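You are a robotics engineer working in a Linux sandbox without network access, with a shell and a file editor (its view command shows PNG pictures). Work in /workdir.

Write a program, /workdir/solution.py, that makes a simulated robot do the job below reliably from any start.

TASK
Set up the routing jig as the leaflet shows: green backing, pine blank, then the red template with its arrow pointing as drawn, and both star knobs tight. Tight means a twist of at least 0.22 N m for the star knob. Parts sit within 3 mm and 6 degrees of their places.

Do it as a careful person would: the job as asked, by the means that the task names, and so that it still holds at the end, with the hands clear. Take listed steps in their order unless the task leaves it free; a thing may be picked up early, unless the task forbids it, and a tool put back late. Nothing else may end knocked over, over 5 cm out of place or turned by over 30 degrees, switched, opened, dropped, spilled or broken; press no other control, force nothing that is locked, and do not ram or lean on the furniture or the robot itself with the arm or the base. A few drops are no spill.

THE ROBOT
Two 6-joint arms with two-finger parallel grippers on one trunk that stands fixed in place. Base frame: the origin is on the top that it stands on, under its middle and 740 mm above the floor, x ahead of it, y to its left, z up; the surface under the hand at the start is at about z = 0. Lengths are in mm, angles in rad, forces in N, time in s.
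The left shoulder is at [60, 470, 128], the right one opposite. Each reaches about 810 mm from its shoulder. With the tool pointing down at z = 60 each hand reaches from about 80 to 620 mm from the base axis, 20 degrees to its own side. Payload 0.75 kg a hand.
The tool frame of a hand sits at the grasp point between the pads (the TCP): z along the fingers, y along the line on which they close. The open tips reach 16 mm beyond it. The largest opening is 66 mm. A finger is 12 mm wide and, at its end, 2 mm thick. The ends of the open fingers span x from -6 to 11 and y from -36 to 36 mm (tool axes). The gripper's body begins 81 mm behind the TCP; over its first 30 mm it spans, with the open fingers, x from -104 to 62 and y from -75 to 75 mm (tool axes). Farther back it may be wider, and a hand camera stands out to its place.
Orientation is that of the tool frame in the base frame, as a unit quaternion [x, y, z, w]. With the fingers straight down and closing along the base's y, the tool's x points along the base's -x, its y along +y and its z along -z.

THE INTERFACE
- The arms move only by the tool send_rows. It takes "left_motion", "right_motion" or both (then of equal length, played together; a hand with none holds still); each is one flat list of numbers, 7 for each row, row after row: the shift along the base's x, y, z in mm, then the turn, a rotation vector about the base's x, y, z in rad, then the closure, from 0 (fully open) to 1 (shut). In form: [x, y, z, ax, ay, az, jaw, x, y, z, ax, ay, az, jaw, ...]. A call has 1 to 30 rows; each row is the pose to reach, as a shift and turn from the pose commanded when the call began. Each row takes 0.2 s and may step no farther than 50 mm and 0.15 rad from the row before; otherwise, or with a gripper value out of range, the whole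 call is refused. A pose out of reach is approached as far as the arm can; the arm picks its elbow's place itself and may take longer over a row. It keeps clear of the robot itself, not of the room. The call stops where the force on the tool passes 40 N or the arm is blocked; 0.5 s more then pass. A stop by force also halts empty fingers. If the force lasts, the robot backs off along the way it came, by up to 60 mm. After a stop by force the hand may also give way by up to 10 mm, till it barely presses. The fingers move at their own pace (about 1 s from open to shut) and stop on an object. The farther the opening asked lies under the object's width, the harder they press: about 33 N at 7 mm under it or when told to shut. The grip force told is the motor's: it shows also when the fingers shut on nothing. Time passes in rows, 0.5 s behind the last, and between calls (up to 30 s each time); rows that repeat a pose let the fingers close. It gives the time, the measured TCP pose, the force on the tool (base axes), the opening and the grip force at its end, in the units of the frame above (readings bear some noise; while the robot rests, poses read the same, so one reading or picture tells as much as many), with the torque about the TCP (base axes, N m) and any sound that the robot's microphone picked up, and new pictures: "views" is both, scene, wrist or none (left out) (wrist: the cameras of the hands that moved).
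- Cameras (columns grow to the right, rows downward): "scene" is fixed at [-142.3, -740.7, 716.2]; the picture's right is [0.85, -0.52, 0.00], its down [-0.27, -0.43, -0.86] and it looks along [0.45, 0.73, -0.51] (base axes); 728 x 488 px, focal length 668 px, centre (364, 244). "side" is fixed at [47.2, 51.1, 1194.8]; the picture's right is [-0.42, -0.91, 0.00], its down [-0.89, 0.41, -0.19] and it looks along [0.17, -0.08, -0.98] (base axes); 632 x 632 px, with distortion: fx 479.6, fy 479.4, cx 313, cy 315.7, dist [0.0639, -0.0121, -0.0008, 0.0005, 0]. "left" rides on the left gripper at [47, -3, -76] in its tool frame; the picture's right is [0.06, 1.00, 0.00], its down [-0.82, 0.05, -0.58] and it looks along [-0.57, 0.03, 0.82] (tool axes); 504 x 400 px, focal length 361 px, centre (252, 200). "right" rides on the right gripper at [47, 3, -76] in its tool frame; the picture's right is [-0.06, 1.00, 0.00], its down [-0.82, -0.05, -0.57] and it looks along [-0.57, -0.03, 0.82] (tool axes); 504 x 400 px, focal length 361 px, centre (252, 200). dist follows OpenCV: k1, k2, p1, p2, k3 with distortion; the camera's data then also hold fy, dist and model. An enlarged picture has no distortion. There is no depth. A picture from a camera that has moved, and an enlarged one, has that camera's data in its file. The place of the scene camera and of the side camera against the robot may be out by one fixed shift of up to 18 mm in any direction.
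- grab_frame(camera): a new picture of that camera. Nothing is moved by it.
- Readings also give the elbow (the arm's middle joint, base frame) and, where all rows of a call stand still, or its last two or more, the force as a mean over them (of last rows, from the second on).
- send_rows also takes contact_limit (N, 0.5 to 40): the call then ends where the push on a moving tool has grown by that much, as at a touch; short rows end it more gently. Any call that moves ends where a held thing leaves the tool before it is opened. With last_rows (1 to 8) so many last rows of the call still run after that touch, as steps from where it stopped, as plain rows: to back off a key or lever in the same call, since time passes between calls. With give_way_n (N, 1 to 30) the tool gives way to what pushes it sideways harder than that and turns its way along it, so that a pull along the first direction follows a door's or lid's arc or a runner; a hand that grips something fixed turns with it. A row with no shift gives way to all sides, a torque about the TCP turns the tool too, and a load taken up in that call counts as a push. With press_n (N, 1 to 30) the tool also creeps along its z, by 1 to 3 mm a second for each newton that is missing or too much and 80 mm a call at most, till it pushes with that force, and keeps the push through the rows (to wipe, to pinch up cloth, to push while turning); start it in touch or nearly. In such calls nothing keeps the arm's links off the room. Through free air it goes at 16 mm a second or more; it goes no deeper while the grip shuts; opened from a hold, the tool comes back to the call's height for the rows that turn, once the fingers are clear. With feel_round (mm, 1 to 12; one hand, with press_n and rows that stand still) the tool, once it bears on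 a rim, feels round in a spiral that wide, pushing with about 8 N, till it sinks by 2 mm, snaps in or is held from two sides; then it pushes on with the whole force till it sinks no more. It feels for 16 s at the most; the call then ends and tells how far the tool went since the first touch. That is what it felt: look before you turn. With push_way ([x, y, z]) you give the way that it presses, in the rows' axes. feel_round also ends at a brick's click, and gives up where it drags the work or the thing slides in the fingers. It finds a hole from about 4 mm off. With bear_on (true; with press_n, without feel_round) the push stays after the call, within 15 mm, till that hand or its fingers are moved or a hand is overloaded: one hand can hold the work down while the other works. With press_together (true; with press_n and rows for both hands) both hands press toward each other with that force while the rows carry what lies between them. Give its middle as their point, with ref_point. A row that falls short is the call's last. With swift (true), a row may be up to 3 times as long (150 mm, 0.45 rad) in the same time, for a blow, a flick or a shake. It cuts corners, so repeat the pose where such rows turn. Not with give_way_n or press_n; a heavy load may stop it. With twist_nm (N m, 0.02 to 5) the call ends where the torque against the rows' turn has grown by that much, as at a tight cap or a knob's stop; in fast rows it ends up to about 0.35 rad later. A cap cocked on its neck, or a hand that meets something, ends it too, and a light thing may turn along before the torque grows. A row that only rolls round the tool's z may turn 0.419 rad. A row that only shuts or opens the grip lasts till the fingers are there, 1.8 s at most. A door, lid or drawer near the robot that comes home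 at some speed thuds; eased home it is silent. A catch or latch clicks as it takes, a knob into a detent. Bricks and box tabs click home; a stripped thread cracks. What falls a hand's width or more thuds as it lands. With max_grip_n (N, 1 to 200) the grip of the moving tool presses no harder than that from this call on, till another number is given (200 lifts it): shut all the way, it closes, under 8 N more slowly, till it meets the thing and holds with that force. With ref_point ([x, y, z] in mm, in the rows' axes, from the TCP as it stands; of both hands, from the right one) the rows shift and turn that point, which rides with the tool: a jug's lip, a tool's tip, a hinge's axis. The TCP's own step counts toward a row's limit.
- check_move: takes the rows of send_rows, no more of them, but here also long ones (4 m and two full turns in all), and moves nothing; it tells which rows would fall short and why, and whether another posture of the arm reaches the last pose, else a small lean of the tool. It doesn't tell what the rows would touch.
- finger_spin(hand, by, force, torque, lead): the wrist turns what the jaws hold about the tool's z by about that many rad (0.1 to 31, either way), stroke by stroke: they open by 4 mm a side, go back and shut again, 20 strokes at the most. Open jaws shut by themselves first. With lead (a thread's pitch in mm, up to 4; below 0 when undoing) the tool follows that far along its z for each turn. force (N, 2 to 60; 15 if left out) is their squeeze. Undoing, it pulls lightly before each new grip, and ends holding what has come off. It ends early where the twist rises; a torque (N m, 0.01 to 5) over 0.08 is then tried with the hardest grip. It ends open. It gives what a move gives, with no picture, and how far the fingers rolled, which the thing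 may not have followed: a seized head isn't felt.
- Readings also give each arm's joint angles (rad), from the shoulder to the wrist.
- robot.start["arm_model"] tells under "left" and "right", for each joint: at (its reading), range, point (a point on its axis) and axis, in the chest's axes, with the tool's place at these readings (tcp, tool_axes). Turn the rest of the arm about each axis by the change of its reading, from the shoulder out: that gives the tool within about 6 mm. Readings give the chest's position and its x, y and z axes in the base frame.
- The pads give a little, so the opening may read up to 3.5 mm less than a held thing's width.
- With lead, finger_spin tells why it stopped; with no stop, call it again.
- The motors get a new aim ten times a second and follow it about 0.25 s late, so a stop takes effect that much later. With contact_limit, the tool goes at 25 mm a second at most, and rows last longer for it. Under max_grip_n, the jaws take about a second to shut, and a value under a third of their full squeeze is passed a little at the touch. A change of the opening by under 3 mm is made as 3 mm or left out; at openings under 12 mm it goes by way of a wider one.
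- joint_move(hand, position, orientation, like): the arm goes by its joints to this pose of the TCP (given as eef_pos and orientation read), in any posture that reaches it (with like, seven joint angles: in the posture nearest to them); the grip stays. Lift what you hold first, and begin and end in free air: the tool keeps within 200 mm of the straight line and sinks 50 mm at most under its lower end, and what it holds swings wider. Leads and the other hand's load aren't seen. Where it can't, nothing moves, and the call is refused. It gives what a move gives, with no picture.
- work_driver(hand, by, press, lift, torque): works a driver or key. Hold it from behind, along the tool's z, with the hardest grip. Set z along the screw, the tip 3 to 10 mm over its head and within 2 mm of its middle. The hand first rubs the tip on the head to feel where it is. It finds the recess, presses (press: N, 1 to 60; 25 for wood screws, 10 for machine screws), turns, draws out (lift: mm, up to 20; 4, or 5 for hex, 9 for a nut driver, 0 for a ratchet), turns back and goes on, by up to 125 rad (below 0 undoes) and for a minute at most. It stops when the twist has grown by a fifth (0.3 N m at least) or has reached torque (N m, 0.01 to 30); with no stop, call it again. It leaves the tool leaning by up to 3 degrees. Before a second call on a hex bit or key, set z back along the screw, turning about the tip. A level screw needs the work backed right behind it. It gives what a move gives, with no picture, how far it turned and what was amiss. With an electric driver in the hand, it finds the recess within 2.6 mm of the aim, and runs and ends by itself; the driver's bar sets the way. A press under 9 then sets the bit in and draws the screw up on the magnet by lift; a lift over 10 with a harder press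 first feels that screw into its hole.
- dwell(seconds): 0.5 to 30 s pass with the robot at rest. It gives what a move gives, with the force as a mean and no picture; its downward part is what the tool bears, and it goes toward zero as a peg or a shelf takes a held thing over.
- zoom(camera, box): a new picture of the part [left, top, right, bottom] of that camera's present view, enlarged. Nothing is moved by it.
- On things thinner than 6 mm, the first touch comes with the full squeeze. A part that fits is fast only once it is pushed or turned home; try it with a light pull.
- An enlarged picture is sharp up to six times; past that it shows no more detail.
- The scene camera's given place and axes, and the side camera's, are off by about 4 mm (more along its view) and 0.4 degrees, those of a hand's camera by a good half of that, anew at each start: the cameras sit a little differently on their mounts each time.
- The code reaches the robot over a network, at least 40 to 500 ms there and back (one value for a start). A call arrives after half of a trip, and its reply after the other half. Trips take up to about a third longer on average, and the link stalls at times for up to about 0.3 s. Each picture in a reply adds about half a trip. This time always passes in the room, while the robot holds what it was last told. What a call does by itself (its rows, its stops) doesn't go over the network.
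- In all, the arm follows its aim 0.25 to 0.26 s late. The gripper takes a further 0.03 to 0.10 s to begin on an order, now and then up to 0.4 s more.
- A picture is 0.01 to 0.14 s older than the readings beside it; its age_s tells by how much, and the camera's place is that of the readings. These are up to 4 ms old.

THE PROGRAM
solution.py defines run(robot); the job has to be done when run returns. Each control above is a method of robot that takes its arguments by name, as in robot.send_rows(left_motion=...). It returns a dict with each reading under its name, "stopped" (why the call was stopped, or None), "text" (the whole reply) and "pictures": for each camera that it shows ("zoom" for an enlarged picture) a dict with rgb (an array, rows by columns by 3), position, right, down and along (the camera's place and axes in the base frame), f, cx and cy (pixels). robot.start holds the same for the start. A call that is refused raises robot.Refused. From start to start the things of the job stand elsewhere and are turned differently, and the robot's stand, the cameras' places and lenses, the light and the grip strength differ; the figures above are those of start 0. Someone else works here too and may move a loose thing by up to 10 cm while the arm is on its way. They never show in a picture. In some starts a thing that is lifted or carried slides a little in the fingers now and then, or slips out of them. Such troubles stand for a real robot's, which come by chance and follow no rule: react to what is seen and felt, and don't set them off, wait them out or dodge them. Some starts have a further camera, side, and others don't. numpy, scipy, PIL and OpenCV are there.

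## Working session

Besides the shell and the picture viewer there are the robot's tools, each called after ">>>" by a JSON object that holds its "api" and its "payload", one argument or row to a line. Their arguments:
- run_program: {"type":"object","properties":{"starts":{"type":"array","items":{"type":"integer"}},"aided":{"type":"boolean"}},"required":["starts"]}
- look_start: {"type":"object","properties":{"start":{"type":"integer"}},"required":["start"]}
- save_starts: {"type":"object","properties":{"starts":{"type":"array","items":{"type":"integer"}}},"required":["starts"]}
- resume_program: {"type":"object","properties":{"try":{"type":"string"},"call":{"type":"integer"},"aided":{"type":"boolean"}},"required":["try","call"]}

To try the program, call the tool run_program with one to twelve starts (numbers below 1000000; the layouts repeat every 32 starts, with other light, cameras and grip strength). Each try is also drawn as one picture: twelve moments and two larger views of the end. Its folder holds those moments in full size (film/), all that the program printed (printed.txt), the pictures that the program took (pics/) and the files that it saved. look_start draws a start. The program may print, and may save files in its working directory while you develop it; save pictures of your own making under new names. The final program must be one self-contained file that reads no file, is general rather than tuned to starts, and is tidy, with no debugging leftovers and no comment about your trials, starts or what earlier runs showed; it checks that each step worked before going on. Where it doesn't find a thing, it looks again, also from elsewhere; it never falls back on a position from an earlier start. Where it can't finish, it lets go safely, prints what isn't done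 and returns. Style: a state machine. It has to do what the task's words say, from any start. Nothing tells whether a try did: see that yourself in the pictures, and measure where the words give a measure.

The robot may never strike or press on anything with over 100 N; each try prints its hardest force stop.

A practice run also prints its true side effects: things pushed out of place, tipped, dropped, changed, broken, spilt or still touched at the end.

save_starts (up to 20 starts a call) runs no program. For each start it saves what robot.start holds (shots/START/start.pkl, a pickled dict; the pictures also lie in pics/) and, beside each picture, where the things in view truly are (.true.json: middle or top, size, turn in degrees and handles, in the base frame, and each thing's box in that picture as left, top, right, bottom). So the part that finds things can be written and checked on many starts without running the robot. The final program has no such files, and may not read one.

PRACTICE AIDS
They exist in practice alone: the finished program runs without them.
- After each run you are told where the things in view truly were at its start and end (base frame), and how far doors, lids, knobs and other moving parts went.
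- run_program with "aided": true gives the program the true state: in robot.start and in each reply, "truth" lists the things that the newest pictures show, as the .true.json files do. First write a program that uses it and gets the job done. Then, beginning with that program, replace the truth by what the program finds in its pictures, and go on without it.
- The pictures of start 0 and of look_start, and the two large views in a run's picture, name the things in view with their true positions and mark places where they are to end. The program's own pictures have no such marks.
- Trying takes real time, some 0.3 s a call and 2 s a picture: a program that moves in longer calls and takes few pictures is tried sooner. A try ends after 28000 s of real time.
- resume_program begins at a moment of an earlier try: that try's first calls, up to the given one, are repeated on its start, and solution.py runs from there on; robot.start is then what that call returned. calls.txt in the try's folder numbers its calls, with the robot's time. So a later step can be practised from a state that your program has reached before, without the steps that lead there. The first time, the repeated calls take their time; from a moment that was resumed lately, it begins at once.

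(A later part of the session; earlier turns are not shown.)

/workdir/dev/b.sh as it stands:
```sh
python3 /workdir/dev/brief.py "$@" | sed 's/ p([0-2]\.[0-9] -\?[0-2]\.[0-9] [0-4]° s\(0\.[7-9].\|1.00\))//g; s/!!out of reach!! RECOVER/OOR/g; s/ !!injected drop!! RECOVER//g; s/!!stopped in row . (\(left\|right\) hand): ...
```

>>> {"api": "run_program", "payload": {
  "starts": [64,65,67,74,85,86,88,90,68,75,78,94]
}}

```text
start 64: the program ran to its end; ended at 722 s after 400 calls; force stops 0; side effects: none; picture: runs/027_start64/film.png
truly, at the start (base frame, mm): aluminum fence middle [166.0, 99.0, 18.0], turned -113.0 degrees; fiberboard backing middle [541.0, 512.0, 6.0], turned -5.0 degrees; pine blank middle [306.0, -65.0, 10.0], turned -179.0 degrees; arrow template middle [374.0, 423.0, 16.0], turned -6.0 degrees; stop peg middle [472.0, 271.0, 20.0], turned 157.0 degrees; spacer collar middle [279.0, 145.0, 5.0], turned -176.0 degrees; stop peg middle [489.0, 192.0, 20.0], turned 24.0 degrees; spacer collar middle [412.0, 496.0, 5.0], turned 138.0 degrees; star knob middle [230.0, 448.0, 12.0], turned 61.0 degrees; star knob middle [259.0, 321.0, 12.0], turned -114.0 degrees; thumb nut middle [424.0, -401.0, 149.0], turned -90.0 degrees; lantern roof middle [378.0, -355.0, 165.0], turned -90.0 degrees; amber pane middle [378.0, -401.0, 78.0], turned 0.0 degrees; thumb nut middle [332.0, -309.0, 149.0], turned -90.0 degrees; amber pane middle [332.0, -355.0, 78.0], turned -90.0 degrees; amber pane middle [378.0, -309.0, 78.0], turned -180.0 degrees
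truly, at the end (base frame, mm): aluminum fence middle [426.0, 245.0, 25.0], turned -90.0 degrees; fiberboard backing middle [388.0, 246.0, 24.0], turned -90.0 degrees; pine blank middle [388.0, 247.0, 39.0], turned -90.0 degrees; arrow template middle [388.0, 245.0, 53.0], turned -90.0 degrees; stop peg middle [353.0, 290.0, 24.0], turned -121.0 degrees; spacer collar middle [388.0, 324.0, 62.0], turned -143.0 degrees; stop peg middle [353.0, 200.0, 24.0], turned 125.0 degrees; spacer collar middle [388.0, 165.0, 62.0], turned 93.0 degrees; star knob middle [388.0, 325.0, 79.0], turned 159.0 degrees; star knob middle [388.0, 165.0, 79.0], turned -97.0 degrees; thumb nut middle [332.0, -309.0, 149.0], turned -90.0 degrees; lantern roof middle [378.0, -355.0, 165.0], turned -90.0 degrees; thumb nut middle [424.0, -401.0, 149.0], turned -90.0 degrees; amber pane middle [332.0, -355.0, 78.0], turned -90.0 degrees; amber pane middle [378.0, -401.0, 78.0], turned 0.0 degrees; amber pane middle [378.0, -309.0, 78.0], turned -180.0 degrees
Stopped: injected drop
Stopped: injected drop
The jig is set up.

start 65: the program ran to its end; ended at 805 s after 427 calls; force stops 0; side effects: none; picture: runs/027_start65/film.png
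truly, at the start (base frame, mm): aluminum fence middle [350.0, -28.0, 27.0], turned -1.0 degrees; fiberboard backing middle [363.0, 497.0, 6.0], turned -10.0 degrees; pine blank middle [196.0, -168.0, 10.0], turned 8.0 degrees; arrow template middle [362.0, 377.0, 16.0], turned -2.0 degrees; stop peg middle [177.0, 7.0, 20.0], turned 171.0 degrees; spacer collar middle [196.0, 214.0, 5.0], turned 50.0 degrees; stop peg middle [119.0, 8.0, 20.0], turned -50.0 degrees; spacer collar middle [452.0, 268.0, 5.0], turned 39.0 degrees; star knob middle [166.0, 304.0, 12.0], turned 9.0 degrees; star knob middle [109.0, 222.0, 12.0], turned -168.0 degrees; peg holder middle [350.0, -5.0, 10.0], turned -91.0 degrees; cracked pane middle [358.0, -233.0, 67.0], turned 0.0 degrees; pane stand middle [358.0, -230.0, 15.0], turned 0.0 degrees; thumb nut middle [282.0, -359.0, 149.0], turned -90.0 degrees; template rest middle [362.0, 377.0, 6.0], turned -2.0 degrees; amber pane middle [328.0, -359.0, 78.0], turned -180.0 degrees
truly, at the end (base frame, mm): aluminum fence middle [376.0, 195.0, 25.0], turned -90.0 degrees; fiberboard backing middle [338.0, 195.0, 24.0], turned -90.0 degrees; pine blank middle [337.0, 195.0, 39.0], turned -90.0 degrees; arrow template middle [338.0, 195.0, 53.0], turned -90.0 degrees; stop peg middle [303.0, 240.0, 24.0], turned 152.0 degrees; spacer collar middle [338.0, 275.0, 62.0], turned 81.0 degrees; stop peg middle [303.0, 150.0, 24.0], turned -91.0 degrees; spacer collar middle [337.0, 115.0, 62.0], turned 131.0 degrees; star knob middle [338.0, 275.0, 79.0], turned 135.0 degrees; star knob middle [338.0, 116.0, 79.0], turned -45.0 degrees; thumb nut middle [282.0, -359.0, 149.0], turned -90.0 degrees; lantern roof middle [328.0, -405.0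, 165.0], turned -90.0 degrees; thumb nut middle [374.0, -451.0, 149.0], turned -90.0 degrees; amber pane middle [282.0, -405.0, 78.0], turned -90.0 degrees; amber pane middle [328.0, -359.0, 78.0], turned -180.0 degrees; lantern frame middle [328.0, -405.0, 76.0], turned -90.0 degrees
Stopped: injected drop
Stopped: injected drop
Stopped: injected drop
The jig is set up.

start 67: the program ran to its end; ended at 896 s after 438 calls; force stops 0; side effects: none; picture: runs/027_start67/film.png
truly, at the start (base frame, mm): aluminum fence middle [281.0, 83.0, 27.0], turned 10.0 degrees; fiberboard backing middle [348.0, 605.0, 6.0], turned 120.0 degrees; pine blank middle [157.0, -11.0, 10.0], turned -174.0 degrees; arrow template middle [263.0, 466.0, 16.0], turned 2.0 degrees; stop peg middle [421.0, 478.0, 20.0], turned 146.0 degrees; spacer collar middle [239.0, 545.0, 5.0], turned -130.0 degrees; stop peg middle [370.0, 393.0, 20.0], turned -162.0 degrees; spacer collar middle [22.0, 293.0, 5.0], turned 85.0 degrees; star knob middle [134.0, 289.0, 12.0], turned -67.0 degrees; star knob middle [390.0, 296.0, 12.0], turned 0.0 degrees; thumb nut middle [324.0, -351.0, 149.0], turned -90.0 degrees; lantern leaflet middle [542.0, -455.0, 133.0], turned -90.0 degrees; lantern roof middle [278.0, -305.0, 165.0], turned -90.0 degrees; scrap tray middle [308.0, -540.0, 13.0], turned -90.0 degrees; lantern frame middle [278.0, -305.0, 76.0], turned -90.0 degrees; amber pane middle [232.0, -305.0, 78.0], turned -90.0 degrees
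truly, at the end (base frame, mm): aluminum fence middle [327.0, 295.0, 25.0], turned -90.0 degrees; fiberboard backing middle [287.0, 295.0, 24.0], turned -90.0 degrees; pine blank middle [287.0, 294.0, 39.0], turned 90.0 degrees; arrow template middle [288.0, 295.0, 53.0], turned -90.0 degrees; stop peg middle [253.0, 250.0, 24.0], turned -49.0 degrees; spacer collar middle [288.0, 375.0, 62.0], turned 173.0 degrees; stop peg middle [253.0, 340.0, 24.0], turned -118.0 degrees; spacer collar middle [288.0, 216.0, 62.0], turned 57.0 degrees; star knob middle [288.0, 375.0, 79.0], turned 91.0 degrees; star knob middle [288.0, 216.0, 79.0], turned -155.0 degrees; thumb nut middle [324.0, -351.0, 149.0], turned -90.0 degrees; lantern roof middle [278.0, -305.0, 165.0], turned -90.0 degrees; thumb nut middle [232.0, -259.0, 149.0], turned -90.0 degrees; amber pane middle [232.0, -305.0, 78.0], turned -90.0 degrees; amber pane middle [278.0, -259.0, 78.0], turned -180.0 degrees; lantern frame middle [278.0, -305.0, 76.0], turned -90.0 degrees
Stopped: injected drop
Stopped: injected drop
Stopped: injected drop
The jig is set up.

start 74: the program ran to its end; ended at 1189 s after 571 calls; force stops 0; side effects: none; picture: runs/027_start74/film.png
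truly, at the start (base frame, mm): aluminum fence middle [411.0, 240.0, 25.0], turned 170.0 degrees; fiberboard backing middle [406.0, 588.0, 6.0], turned -161.0 degrees; pine blank middle [444.0, -31.0, 10.0], turned 19.0 degrees; arrow template middle [408.0, 475.0, 16.0], turned -5.0 degrees; stop peg middle [173.0, 37.0, 20.0], turned 106.0 degrees; spacer collar middle [254.0, 278.0, 5.0], turned 160.0 degrees; stop peg middle [218.0, 361.0, 20.0], turned -102.0 degrees; spacer collar middle [174.0, 236.0, 5.0], turned 109.0 degrees; star knob middle [200.0, 419.0, 12.0], turned -153.0 degrees; star knob middle [255.0, 120.0, 12.0], turned -8.0 degrees; thumb nut middle [424.0, -351.0, 149.0], turned -90.0 degrees; amber pane middle [378.0, -351.0, 78.0], turned 0.0 degrees; lantern roof middle [378.0, -305.0, 165.0], turned -90.0 degrees; scrap tray middle [408.0, -540.0, 13.0], turned -90.0 degrees; amber pane middle [332.0, -305.0, 78.0], turned -90.0 degrees; thumb nut middle [332.0, -259.0, 149.0], turned -90.0 degrees
truly, at the end (base frame, mm): aluminum fence middle [427.0, 295.0, 25.0], turned 90.0 degrees; fiberboard backing middle [388.0, 295.0, 24.0], turned 90.0 degrees; pine blank middle [388.0, 293.0, 39.0], turned 89.0 degrees; arrow template middle [388.0, 295.0, 53.0], turned -90.0 degrees; stop peg middle [353.0, 340.0, 24.0], turned 90.0 degrees; spacer collar middle [388.0, 374.0, 62.0], turned -175.0 degrees; stop peg middle [353.0, 250.0, 24.0], turned -115.0 degrees; spacer collar middle [388.0, 216.0, 62.0], turned 128.0 degrees; star knob middle [388.0, 216.0, 79.0], turned -27.0 degrees; star knob middle [388.0, 375.0, 79.0], turned 158.0 degrees; lantern roof middle [378.0, -305.0, 165.0], turned -90.0 degrees; thumb nut middle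 [332.0, -259.0, 149.0], turned -90.0 degrees; thumb nut middle [424.0, -351.0, 149.0], turned -90.0 degrees; amber pane middle [332.0, -305.0, 78.0], turned -90.0 degrees; amber pane middle [378.0, -259.0, 78.0], turned -180.0 degrees; lantern frame middle [378.0, -305.0, 76.0], turned -90.0 degrees
Stopped: injected drop
Stopped: the fingers did not shut on the peg
Stopped: injected drop
Stopped: injected drop
The jig is set up.

start 85: the program ran to its end; ended at 887 s after 407 calls; force stops 0; side effects: none; picture: runs/027_start85/film.png
truly, at the start (base frame, mm): aluminum fence middle [173.0, 188.0, 18.0], turned -6.0 degrees; fiberboard backing middle [296.0, 508.0, 6.0], turned -130.0 degrees; pine blank middle [395.0, -154.0, 10.0], turned 1.0 degrees; arrow template middle [364.0, 374.0, 16.0], turned -6.0 degrees; stop peg middle [112.0, 79.0, 20.0], turned 22.0 degrees; spacer collar middle [113.0, 261.0, 5.0], turned -110.0 degrees; stop peg middle [488.0, -64.0, 20.0], turned -127.0 degrees; spacer collar middle [462.0, 134.0, 5.0], turned -66.0 degrees; star knob middle [438.0, 237.0, 12.0], turned 69.0 degrees; star knob middle [202.0, 86.0, 12.0], turned 149.0 degrees; cracked pane middle [358.0, -233.0, 67.0], turned 0.0 degrees; peg holder middle [348.0, -10.0, 10.0], turned -90.0 degrees; pane stand middle [358.0, -230.0, 15.0], turned 0.0 degrees; template rest middle [364.0, 374.0, 6.0], turned -6.0 degrees; routing jig leaflet middle [592.0, 195.0, 133.0], turned -90.0 degrees; thumb nut middle [282.0, -359.0, 149.0], turned -90.0 degrees
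truly, at the end (base frame, mm): aluminum fence middle [377.0, 195.0, 25.0], turned -90.0 degrees; fiberboard backing middle [337.0, 195.0, 24.0], turned -90.0 degrees; pine blank middle [245.0, 23.0, 28.0], turned 89.0 degrees; arrow template middle [364.0, 374.0, 16.0], turned -6.0 degrees; stop peg middle [303.0, 240.0, 24.0], turned -63.0 degrees; spacer collar middle [113.0, 261.0, 5.0], turned -110.0 degrees; stop peg middle [303.0, 150.0, 24.0], turned 130.0 degrees; spacer collar middle [462.0, 134.0, 5.0], turned -66.0 degrees; star knob middle [438.0, 237.0, 12.0], turned 69.0 degrees; star knob middle [198.0, 86.0, 12.0], turned 148.0 degrees; thumb nut middle [282.0, -359.0, 149.0], turned -90.0 degrees; lantern roof middle [328.0, -405.0, 165.0], turned -90.0 degrees; thumb nut middle [374.0, -451.0, 149.0], turned -90.0 degrees; amber pane middle [282.0, -405.0, 78.0], turned -90.0 degrees; amber pane middle [328.0, -359.0, 78.0], turned -180.0 degrees; lantern frame middle [328.0, -405.0, 76.0], turned -90.0 degrees
Stopped: injected drop
Stopped: injected drop
Stopped: injected drop
Stopped: the fingers did not shut on the blank
Not done: blank, template, left collar, right collar, left knob, right knob

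start 86: the program ran to its end; ended at 711 s after 302 calls; force stops 0; side effects: none; picture: runs/027_start86/film.png
truly, at the start (base frame, mm): aluminum fence middle [173.0, -63.0, 18.0], turned 82.0 degrees; fiberboard backing middle [285.0, 481.0, 6.0], turned -24.0 degrees; pine blank middle [362.0, -139.0, 10.0], turned 12.0 degrees; arrow template middle [323.0, 380.0, 16.0], turned 0.0 degrees; stop peg middle [451.0, 222.0, 20.0], turned 78.0 degrees; spacer collar middle [195.0, 120.0, 5.0], turned 61.0 degrees; stop peg middle [439.0, 161.0, 20.0], turned -28.0 degrees; spacer collar middle [227.0, 197.0, 5.0], turned -47.0 degrees; star knob middle [205.0, 267.0, 12.0], turned -74.0 degrees; star knob middle [182.0, 57.0, 12.0], turned -83.0 degrees; peg holder middle [348.0, -10.0, 10.0], turned -90.0 degrees; cracked pane middle [358.0, -233.0, 67.0], turned 0.0 degrees; template rest middle [323.0, 380.0, 6.0], turned 0.0 degrees; pane stand middle [358.0, -230.0, 15.0], turned 0.0 degrees; routing jig leaflet middle [598.0, 240.0, 133.0], turned -90.0 degrees; amber pane middle [328.0, -359.0, 78.0], turned -180.0 degrees
truly, at the end (base frame, mm): aluminum fence middle [376.0, 195.0, 25.0], turned 90.0 degrees; fiberboard backing middle [285.0, 481.0, 6.0], turned -24.0 degrees; pine blank middle [362.0, -139.0, 10.0], turned 12.0 degrees; arrow template middle [323.0, 380.0, 16.0], turned 0.0 degrees; stop peg middle [492.0, 255.0, 6.0], turned -168.0 degrees; spacer collar middle [195.0, 120.0, 5.0], turned 61.0 degrees; stop peg middle [303.0, 240.0, 24.0], turned -73.0 degrees; spacer collar middle [227.0, 197.0, 5.0], turned -47.0 degrees; star knob middle [205.0, 267.0, 12.0], turned -74.0 degrees; star knob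 middle [182.0, 57.0, 12.0], turned -83.0 degrees; thumb nut middle [282.0, -359.0, 149.0], turned -90.0 degrees; lantern roof middle [328.0, -405.0, 165.0], turned -90.0 degrees; thumb nut middle [374.0, -451.0, 149.0], turned -90.0 degrees; amber pane middle [328.0, -359.0, 78.0], turned -180.0 degrees; amber pane middle [282.0, -405.0, 78.0], turned -90.0 degrees; lantern frame middle [328.0, -405.0, 76.0], turned -90.0 degrees
Stopped: injected drop
Not done: right peg, backing, blank, template, left collar, right collar, left knob, right knob

start 88: the program ran to its end; ended at 726 s after 425 calls; force stops 0; side effects: none; picture: runs/027_start88/film.png
truly, at the start (base frame, mm): aluminum fence middle [325.0, 76.0, 25.0], turned -32.0 degrees; fiberboard backing middle [277.0, 521.0, 6.0], turned 159.0 degrees; pine blank middle [525.0, -118.0, 10.0], turned -4.0 degrees; arrow template middle [333.0, 419.0, 16.0], turned 2.0 degrees; stop peg middle [502.0, 253.0, 20.0], turned 174.0 degrees; spacer collar middle [495.0, 417.0, 5.0], turned -70.0 degrees; stop peg middle [256.0, -79.0, 20.0], turned -125.0 degrees; spacer collar middle [230.0, 171.0, 5.0], turned -42.0 degrees; star knob middle [274.0, 328.0, 12.0], turned -81.0 degrees; star knob middle [133.0, 183.0, 12.0], turned 138.0 degrees; peg holder middle [398.0, -10.0, 10.0], turned -90.0 degrees; cracked pane middle [408.0, -233.0, 67.0], turned 0.0 degrees; template rest middle [333.0, 419.0, 6.0], turned 2.0 degrees; pane stand middle [408.0, -230.0, 15.0], turned 0.0 degrees; routing jig leaflet middle [645.0, 159.0, 133.0], turned -90.0 degrees
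truly, at the end (base frame, mm): aluminum fence middle [426.0, 195.0, 25.0], turned -90.0 degrees; fiberboard backing middle [388.0, 195.0, 24.0], turned 90.0 degrees; pine blank middle [387.0, 196.0, 39.0], turned -90.0 degrees; arrow template middle [388.0, 195.0, 53.0], turned -90.0 degrees; stop peg middle [353.0, 240.0, 24.0], turned -113.0 degrees; spacer collar middle [388.0, 115.0, 62.0], turned -150.0 degrees; stop peg middle [353.0, 150.0, 24.0], turned 146.0 degrees; spacer collar middle [387.0, 274.0, 62.0], turned -9.0 degrees; star knob middle [388.0, 275.0, 79.0], turned 29.0 degrees; star knob middle [388.0, 116.0, 79.0], turned -100.0 degrees; thumb nut middle [332.0, -359.0, 149.0], turned -90.0 degrees; lantern roof middle [378.0, -405.0, 165.0], turned -90.0 degrees; thumb nut middle [424.0, -451.0, 149.0], turned -90.0 degrees; amber pane middle [332.0, -405.0, 78.0], turned -90.0 degrees; lantern frame middle [378.0, -405.0, 76.0], turned -90.0 degrees; template rest middle [333.0, 419.0, 6.0], turned 2.0 degrees
Stopped: injected drop
Stopped: injected drop
Stopped: injected drop
The jig is set up.

start 90: the program ran to its end; ended at 722 s after 412 calls; force stops 0; side effects: none; picture: runs/027_start90/film.png
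truly, at the start (base frame, mm): aluminum fence middle [260.0, 48.0, 18.0], turned 80.0 degrees; fiberboard backing middle [330.0, 498.0, 6.0], turned -72.0 degrees; pine blank middle [326.0, -123.0, 10.0], turned 178.0 degrees; arrow template middle [398.0, 378.0, 16.0], turned 0.0 degrees; stop peg middle [482.0, 257.0, 20.0], turned 44.0 degrees; spacer collar middle [415.0, 439.0, 5.0], turned -149.0 degrees; stop peg middle [468.0, 320.0, 20.0], turned 31.0 degrees; spacer collar middle [197.0, 63.0, 5.0], turned -78.0 degrees; star knob middle [531.0, 530.0, 12.0], turned 85.0 degrees; star knob middle [133.0, 285.0, 12.0], turned -122.0 degrees; thumb nut middle [424.0, -451.0, 149.0], turned -90.0 degrees; lantern roof middle [378.0, -405.0, 165.0], turned -90.0 degrees; amber pane middle [378.0, -451.0, 78.0], turned 0.0 degrees; thumb nut middle [332.0, -359.0, 149.0], turned -90.0 degrees; amber pane middle [332.0, -405.0, 78.0], turned -90.0 degrees; amber pane middle [378.0, -359.0, 78.0], turned -180.0 degrees
truly, at the end (base frame, mm): aluminum fence middle [426.0, 195.0, 25.0], turned 90.0 degrees; fiberboard backing middle [387.0, 194.0, 24.0], turned -90.0 degrees; pine blank middle [387.0, 196.0, 39.0], turned -90.0 degrees; arrow template middle [388.0, 194.0, 53.0], turned -90.0 degrees; stop peg middle [353.0, 240.0, 24.0], turned 15.0 degrees; stop peg middle [353.0, 150.0, 24.0], turned 31.0 degrees; spacer collar middle [387.0, 274.0, 62.0], turned -33.0 degrees; star knob middle [388.0, 115.0, 79.0], turned -98.0 degrees; star knob middle [388.0, 275.0, 79.0], turned 25.0 degrees; thumb nut middle [332.0, -359.0, 149.0], turned -90.0 degrees; lantern roof middle [378.0, -405.0, 165.0], turned -90.0 degrees; thumb nut middle [424.0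, -451.0, 149.0], turned -90.0 degrees; amber pane middle [332.0, -405.0, 78.0], turned -90.0 degrees; amber pane middle [378.0, -359.0, 78.0], turned -180.0 degrees; amber pane middle [378.0, -451.0, 78.0], turned 0.0 degrees; lantern frame middle [378.0, -405.0, 76.0], turned -90.0 degrees
Stopped: injected drop
Stopped: injected drop
Stopped: injected drop
The jig is set up.

start 68: the program ran to its end; ended at 843 s after 496 calls; force stops 0; side effects: none; picture: runs/027_start68/film.png
truly, at the start (base frame, mm): aluminum fence middle [433.0, -1.0, 27.0], turned 2.0 degrees; fiberboard backing middle [444.0, 499.0, 6.0], turned -65.0 degrees; pine blank middle [327.0, -140.0, 10.0], turned -7.0 degrees; arrow template middle [398.0, 378.0, 16.0], turned 0.0 degrees; stop peg middle [225.0, 205.0, 20.0], turned 75.0 degrees; spacer collar middle [226.0, 100.0, 5.0], turned -55.0 degrees; stop peg middle [308.0, 18.0, 20.0], turned -39.0 degrees; spacer collar middle [197.0, 165.0, 5.0], turned 17.0 degrees; star knob middle [257.0, 318.0, 12.0], turned -41.0 degrees; star knob middle [494.0, 119.0, 12.0], turned -15.0 degrees; cracked pane middle [408.0, -233.0, 67.0], turned 0.0 degrees; peg holder middle [433.0, 22.0, 10.0], turned -88.0 degrees; pane stand middle [408.0, -230.0, 15.0], turned 0.0 degrees; template rest middle [398.0, 378.0, 6.0], turned 0.0 degrees; thumb nut middle [332.0, -359.0, 149.0], turned -90.0 degrees; lantern roof middle [378.0, -405.0, 165.0], turned -90.0 degrees
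truly, at the end (base frame, mm): aluminum fence middle [427.0, 195.0, 25.0], turned -90.0 degrees; fiberboard backing middle [388.0, 197.0, 24.0], turned -90.0 degrees; pine blank middle [389.0, 195.0, 39.0], turned 90.0 degrees; arrow template middle [388.0, 195.0, 53.0], turned -90.0 degrees; stop peg middle [353.0, 150.0, 24.0], turned 90.0 degrees; spacer collar middle [388.0, 116.0, 62.0], turned -39.0 degrees; stop peg middle [353.0, 240.0, 24.0], turned 32.0 degrees; spacer collar middle [388.0, 275.0, 62.0], turned 39.0 degrees; star knob middle [388.0, 116.0, 79.0], turned 142.0 degrees; star knob middle [388.0, 275.0, 79.0], turned 146.0 degrees; thumb nut middle [332.0, -359.0, 149.0], turned -90.0 degrees; lantern roof middle [378.0, -405.0, 165.0], turned -90.0 degrees; thumb nut middle [424.0, -451.0, 149.0], turned -90.0 degrees; amber pane middle [332.0, -405.0, 78.0], turned -90.0 degrees; lantern frame middle [378.0, -405.0, 76.0], turned -90.0 degrees; cracked pane middle [408.0, -233.0, 67.0], turned 0.0 degrees
Stopped: injected drop
Stopped: injected drop
Stopped: injected drop
The jig is set up.

start 75: the program ran to its end; ended at 720 s after 403 calls; force stops 0; side effects: none; picture: runs/027_start75/film.png
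truly, at the start (base frame, mm): aluminum fence middle [165.0, 94.0, 18.0], turned 9.0 degrees; fiberboard backing middle [538.0, 489.0, 6.0], turned 126.0 degrees; pine blank middle [432.0, -98.0, 10.0], turned 5.0 degrees; arrow template middle [348.0, 418.0, 16.0], turned 8.0 degrees; stop peg middle [249.0, 210.0, 20.0], turned -104.0 degrees; spacer collar middle [98.0, 268.0, 5.0], turned -177.0 degrees; stop peg middle [311.0, 279.0, 20.0], turned -16.0 degrees; spacer collar middle [287.0, -79.0, 5.0], turned 1.0 degrees; star knob middle [219.0, 268.0, 12.0], turned -168.0 degrees; star knob middle [159.0, 153.0, 12.0], turned -83.0 degrees; thumb nut middle [424.0, -401.0, 149.0], turned -90.0 degrees; lantern roof middle [378.0, -355.0, 165.0], turned -90.0 degrees; amber pane middle [378.0, -401.0, 78.0], turned 0.0 degrees; thumb nut middle [332.0, -309.0, 149.0], turned -90.0 degrees; amber pane middle [332.0, -355.0, 78.0], turned -90.0 degrees; amber pane middle [378.0, -309.0, 78.0], turned -180.0 degrees
truly, at the end (base frame, mm): aluminum fence middle [427.0, 245.0, 25.0], turned -90.0 degrees; fiberboard backing middle [387.0, 244.0, 24.0], turned 89.0 degrees; pine blank middle [387.0, 243.0, 39.0], turned -90.0 degrees; arrow template middle [388.0, 244.0, 53.0], turned -90.0 degrees; stop peg middle [353.0, 200.0, 24.0], turned 121.0 degrees; spacer collar middle [388.0, 165.0, 62.0], turned 158.0 degrees; stop peg middle [353.0, 290.0, 24.0], turned 30.0 degrees; spacer collar middle [388.0, 324.0, 62.0], turned 39.0 degrees; star knob middle [388.0, 325.0, 79.0], turned -31.0 degrees; star knob middle [388.0, 166.0, 79.0], turned 90.0 degrees; thumb nut middle [332.0, -309.0, 149.0], turned -90.0 degrees; lantern roof middle [378.0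, -355.0, 165.0], turned -90.0 degrees; thumb nut middle [424.0, -401.0, 149.0], turned -90.0 degrees; amber pane middle [332.0, -355.0, 78.0], turned -90.0 degrees; amber pane middle [378.0, -309.0, 78.0], turned -180.0 degrees; lantern frame middle [378.0, -355.0, 76.0], turned -90.0 degrees
Stopped: injected drop
Stopped: injected drop
Stopped: injected drop
The jig is set up.

start 78: the program ran to its end; ended at 728 s after 291 calls; force stops 0; side effects: none; picture: runs/027_start78/film.png
truly, at the start (base frame, mm): aluminum fence middle [192.0, -29.0, 10.0], turned 89.0 degrees; fiberboard backing middle [442.0, 242.0, 6.0], turned -86.0 degrees; pine blank middle [356.0, -138.0, 10.0], turned 6.0 degrees; arrow template middle [370.0, 411.0, 16.0], turned -1.0 degrees; stop peg middle [462.0, 25.0, 20.0], turned -109.0 degrees; spacer collar middle [446.0, 26.0, 5.0], turned -175.0 degrees; stop peg middle [249.0, -103.0, 6.0], turned 16.0 degrees; spacer collar middle [228.0, 385.0, 5.0], turned -167.0 degrees; star knob middle [211.0, 190.0, 12.0], turned 177.0 degrees; star knob middle [178.0, 272.0, 12.0], turned 109.0 degrees; cracked pane middle [358.0, -233.0, 67.0], turned 0.0 degrees; peg holder middle [307.0, -22.0, 10.0], turned -91.0 degrees; pane stand middle [358.0, -230.0, 15.0], turned 0.0 degrees; routing jig leaflet middle [593.0, 176.0, 133.0], turned -89.0 degrees; amber pane middle [328.0, -359.0, 78.0], turned -180.0 degrees; lantern roof middle [328.0, -405.0, 165.0], turned -90.0 degrees
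truly, at the end (base frame, mm): aluminum fence middle [377.0, 195.0, 25.0], turned -90.0 degrees; fiberboard backing middle [442.0, 242.0, 6.0], turned -86.0 degrees; pine blank middle [356.0, -138.0, 10.0], turned 6.0 degrees; arrow template middle [370.0, 411.0, 16.0], turned -1.0 degrees; stop peg middle [303.0, 240.0, 24.0], turned -2.0 degrees; spacer collar middle [445.0, 26.0, 5.0], turned -175.0 degrees; stop peg middle [247.0, -102.0, 6.0], turned 16.0 degrees; spacer collar middle [228.0, 385.0, 5.0], turned -167.0 degrees; star knob middle [211.0, 190.0, 12.0], turned 177.0 degrees; star knob middle [178.0, 272.0, 12.0], turned 109.0 degrees; thumb nut middle [282.0, -359.0, 149.0], turned -90.0 degrees; lantern roof middle [328.0, -405.0, 165.0], turned -90.0 degrees; thumb nut middle [374.0, -451.0, 149.0], turned -90.0 degrees; amber pane middle [328.0, -359.0, 78.0], turned -180.0 degrees; amber pane middle [282.0, -405.0, 78.0], turned -90.0 degrees; lantern frame middle [328.0, -405.0, 76.0], turned -90.0 degrees
Stopped: injected drop
Stopped: the fingers did not shut on the peg
Stopped: the fingers did not shut on the peg
Not done: right peg, backing, blank, template, left collar, right collar, left knob, right knob

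start 94: the program ran to its end; ended at 829 s after 449 calls; force stops 0; side effects: none; picture: runs/027_start94/film.png
truly, at the start (base frame, mm): aluminum fence middle [341.0, -24.0, 27.0], turned 14.0 degrees; fiberboard backing middle [413.0, 502.0, 6.0], turned 53.0 degrees; pine blank middle [389.0, -126.0, 10.0], turned 10.0 degrees; arrow template middle [335.0, 365.0, 16.0], turned 2.0 degrees; stop peg middle [231.0, 182.0, 20.0], turned 117.0 degrees; spacer collar middle [463.0, 120.0, 5.0], turned 162.0 degrees; stop peg middle [451.0, 169.0, 20.0], turned 93.0 degrees; spacer collar middle [269.0, 433.0, 5.0], turned 151.0 degrees; star knob middle [189.0, 346.0, 12.0], turned -138.0 degrees; star knob middle [454.0, 239.0, 12.0], turned -28.0 degrees; peg holder middle [335.0, -2.0, 10.0], turned -76.0 degrees; template rest middle [335.0, 365.0, 6.0], turned 2.0 degrees; cracked pane middle [358.0, -233.0, 67.0], turned 0.0 degrees; pane stand middle [358.0, -230.0, 15.0], turned 0.0 degrees; routing jig leaflet middle [592.0, 195.0, 133.0], turned -90.0 degrees; thumb nut middle [282.0, -359.0, 149.0], turned -90.0 degrees
truly, at the end (base frame, mm): aluminum fence middle [376.0, 195.0, 25.0], turned -90.0 degrees; fiberboard backing middle [338.0, 196.0, 24.0], turned 90.0 degrees; pine blank middle [338.0, 196.0, 39.0], turned -90.0 degrees; arrow template middle [338.0, 195.0, 53.0], turned -90.0 degrees; stop peg middle [303.0, 240.0, 24.0], turned 86.0 degrees; spacer collar middle [338.0, 116.0, 62.0], turned 158.0 degrees; stop peg middle [303.0, 150.0, 24.0], turned 30.0 degrees; spacer collar middle [338.0, 275.0, 62.0], turned 129.0 degrees; star knob middle [338.0, 116.0, 79.0], turned -45.0 degrees; star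 knob middle [338.0, 275.0, 79.0], turned -158.0 degrees; thumb nut middle [282.0, -359.0, 149.0], turned -90.0 degrees; lantern roof middle [328.0, -405.0, 165.0], turned -90.0 degrees; thumb nut middle [374.0, -451.0, 149.0], turned -90.0 degrees; amber pane middle [328.0, -359.0, 78.0], turned -180.0 degrees; amber pane middle [282.0, -405.0, 78.0], turned -90.0 degrees; lantern frame middle [328.0, -405.0, 76.0], turned -90.0 degrees
Stopped: injected drop
The jig is set up.
```

```bash
cd /workdir; sh dev/b.sh 027 | head -120; wc -l src/*.py
```

```text
== 027_start64
  82 fence: held(-5 0 -1 2° s0.89) held(4 -0 2 -3° s0.98) r-2
 140 left peg: held(-1 0 1 -5° s0.83) r-1
 258 blank: held(-7 -0 -1 -0° s0.89) r5
 415 left knob: INJ[356 319 118] SEARCH <kno 282.6 364.2 17.5 55> ok
 551 right knob: INJ[237 310  63] SEARCH <kno 228.4 309.3 20. 91> set ok
== 027_start65
  80 fence: INJ[354 -31 112] SEARCH <fen 349.7 -27.2 25.5 0> r-0
 166 left peg: r-0 p(0.6 -0.4 0° s0.67)
 255 backing: INJ[378 474  69] SEARCH <bac 367.8 496.5 6. 0> r22
 334 blank: INJ[ 202 -157  127] SEARCH <bla 200.3 -167.2 9.5 0> set r4
== 027_start67
  87 fence: SEARCH <tem 260.2 464. 16.3 0> <bac 344. 603.2 6. 0> <bla 158.5 -14.7 9.5 0> <fen 280.8 82.2 29.3 7> <peg 367.4 391.4 20. 0> <col 235. 542.6 5. 0> <kno 388.1 294.6 12. 0> near(s0.75 3.0) INJ[284  79 109] SEARCH <fen 279.7 80.5 26.9 0> held(-4 0 2 2° s1.00) r0
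 230 left peg: held(0 0 9 -1° s0.75) r0
 314 backing: INJ[387 390 104] SEARCH <bac 398.7 440.7 8.7 0> r22
 393 blank: held(-10 0 -3 -0° s0.88) r4
 436 template: held(4 -0 -2 -12° s0.96) INJ[294 333 130] SEARCH <tem 293.6 359.2 53.6 0> <col 234.9 542.6 5. 0> <kno 131.8 286.2 12. 0> r1
 766 right knob: near(s0.02 0.9) SEARCH <kno 388.8 229.3 12. 0> ok
== 027_start68
  78 fence: held(-5 0 1 2° s0.75) held(-5 0 1 1° s0.96) r-0
 188 right peg: held(-3 0 4 -1° s0.79) r-2
 233 backing: INJ[380 328 131] SEARCH <bac 388.5 366. 25.8 0> r23
 307 blank: INJ[274 -69  58] SEARCH <bla 284.4 -84.4 9.5 0> held(-6 0 -0 -0° s0.83) r6
 517 left knob: INJ[351 283 114] SEARCH <kno 492.3 119.6 12. 0> ok
 661 right knob: set set feel ok
== 027_start74
  95 fence: held(-18 0 -2 3° s0.79) r-2
 159 left peg: INJ[301 338  98] SEARCH <peg 291. 322.5 6.6 90> near(s0.35 1.1) SEARCH <peg 290.9 322.9 6.6 90> near(s0.77 5.7) !!the fingers did not shut on the peg!! RECOVER SEARCH <tem 407.6 470.6 17.5 0> <bac 406.5 583.4 6. 0> <bla 438.9 -35. 9.5 0> <peg 291. 321.3 6.6 88> <col 252.5 274.7 5. 0> <kno 198.9 416.6 12. 0> held(3 0 -2 -8° s0.75) r12 r-1
 473 right peg: set near(s0.86 4.6) set held(3 -0 -2 -6° s1.00) r-3
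 634 blank: INJ[288 -21 224] SEARCH <bla 297.2 -17.6 9.5 0> r4
 742 template: INJ[414 457 133] SEARCH <tem 408. 469. 20.7 0> near(s0.98 3.0) r1
== 027_start75
  77 fence: held(1 0 3 -6° s0.98) held(-15 -0 -1 -0° s0.85) r0
 124 left peg: INJ[334 274 121] SEARCH <peg 303.6 280.4 20. 0> r-2
 184 right peg: near(s0.00 0.3) SEARCH <peg 375.3 266.4 27. 91> INJ[336 187  99] SEARCH <peg 349. 217.3 27. 91> set held(2 -0 -1 -5° s1.00) held(-0 0 0 -7° s0.77) r1
 324 blank: INJ[238   2 192] SEARCH <bla 189.6 33.9 9.5 0> r7
== 027_start78
  81 fence: DRAG dragged [ 0.19 14.    0.  ] [ 1.66 10.17  0.  ] [-1.3 -6.2  5.2] SEARCH <fen 186.2 -22.7 8.8 89> DRAG dragged [ 0.25 28.    0.  ] [ 3.05 26.66 -0.  ] [-0.8 -7.3  6.3] SEARCH <fen 177.6 -0.8 10.8 90> near(s0.53 0.9) DRAG dragged [10.04  9.76  0.  ] [ 1.14 -0.21 -0.  ] [-1.2 -5.6  6.3] SEARCH <fen 189.8 1.7 10.9 88> set held(-1 -1 0 5° s0.82) set held(-4 -1 2 2° s1.00) r-0
 294 left peg: r-1 p(0.4 3.8 0° s0.71) p(0.2 3.9 1° s0.79)
 357 right peg: INJ[ 241 -103  102] SEARCH <peg 240.8 -101. 23.6 89> near(s0.28 3.1) SEARCH <peg 240.7 -100.7 24. 90> near(s0.25 2.8) SEARCH <peg 240.6 -100.7 22.9 89> near(s0.28 1.9) SEARCH <peg 240.8 -100.8 23.3 89> near(s0.31 1.6) SEARCH <peg 240.4 -100.5 23.1 89> near(s0.31 2.3) SEARCH <peg 240.9 -100.4 23.3 89> near(s0.29 2.3) SEARCH <peg 240.7 -100.8 23.2 89> near(s0.38 4.8) SEARCH <peg 240.
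== 027_start85
  80 fence: INJ[176 187 133] SEARCH <fen 173.5 188.5 19.4 4> held(-4 0 -1 1° s1.00) r0
 212 right peg: INJ[394  35 134] SEARCH <peg 424.1 4.3 41.8 0> r2
 331 blank: set INJ[276  49 131] SEARCH <bla 246.3 22.1 15.9 0> !!the fingers did not shut on the blank!! RECOVER near(s0.18 5.0) SEARCH <bla 295.9 144.1 25.2 7> near(s0.44 2.6) SEARCH <tem 364.2 373.1 15.6 0> <col 113.5 260.3 5. 0> <kno 200.3 84.7 12. 0> SEARCH <tem 364.1 372.8 15.3 0> <bla 344.5 96.4 21.3 9> <col 114.2 260.3 5. 0> <kno 199.6 85.2 12. 0> near(s0.20 2.4) SEARCH <tem 364.3 373.5 15
== 027_start86
  87 fence: set held(-4 0 -0 2° s1.00) r-0
 200 right peg: INJ[394 181 132] SEARCH <peg 491.9 252.9 6.4 88> SEARCH <tem 322.5 378.2 15.7 0> <bac 284.7 479.6 6. 0> <bla 363.2 -140.2 9.5 0> <peg 492.4 253.5 5.6 91> <col 227.9 195.2 7.5 0> <kno 204.8 265.6 12. 0> SEARCH <tem 322.3 378.2 16.4 0> <bac 284.5 479.6 6. 0> <bla 362.9 -140. 9.5 0> <peg 492.5 253.5 5.2 89> <col 228.2 195.4 5. 0> <kno 205. 265.8 12. 0> SEARCH <tem 322.3 378.3 16.5 0> 
== 027_start88
  77 fence: held(-4 0 2 0° s0.98) held(-4 0 -2 2° s0.96) r-3
 163 right peg: held(2 -0 -4 0° s0.89) r-1
 199 backing: INJ[327 417  88] SEARCH <bac 324.8 498.3 6. 0> r21
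 267 blank: set near(s1.00 3.7) INJ[227   4 101] SEARCH <bla 229.3 11.7 9.5 0> r4
 452 right collar: INJ[477 275 131] SEARCH <col 480.6 313.2 7.7 0> r2
== 027_start90
 174 backing: INJ[343 429  81] SEARCH <bac 335.6 459.9 18.6 9> r11
 258 blank: INJ[246 -74 123] SEARCH <bla 246.3 -78.7 9.5 0> r4
 336 template: INJ[409 304 132] SEARCH <tem 400.3 352.7 20. 0> r2
== 027_start94
  79 fence: held(-4 -0 1 2° s1.00) held(-5 0 -2 2° s1.00) r1
 170 right peg: INJ[452 162 135] SEARCH <peg 453.2 241. 10.9 15> set near(s0.00 0.6) SEARCH <peg 445.2 127.1 7.2 90> near(s0.78 4.8) set set near(s0.89 3.5) set held(3 -0 -3 -6° s0.75) r6
 405 blank: set r6
 600 left knob: feel ok
    97 src/10_geom.py
   288 src/20_arm.py
   289 src/30_view.py
   167 src/40_things.py
   137 src/50_find.py
   134 src/55_detect.py
   400 src/60_plan.py
   535 src/70_job.py
  2047 total
```

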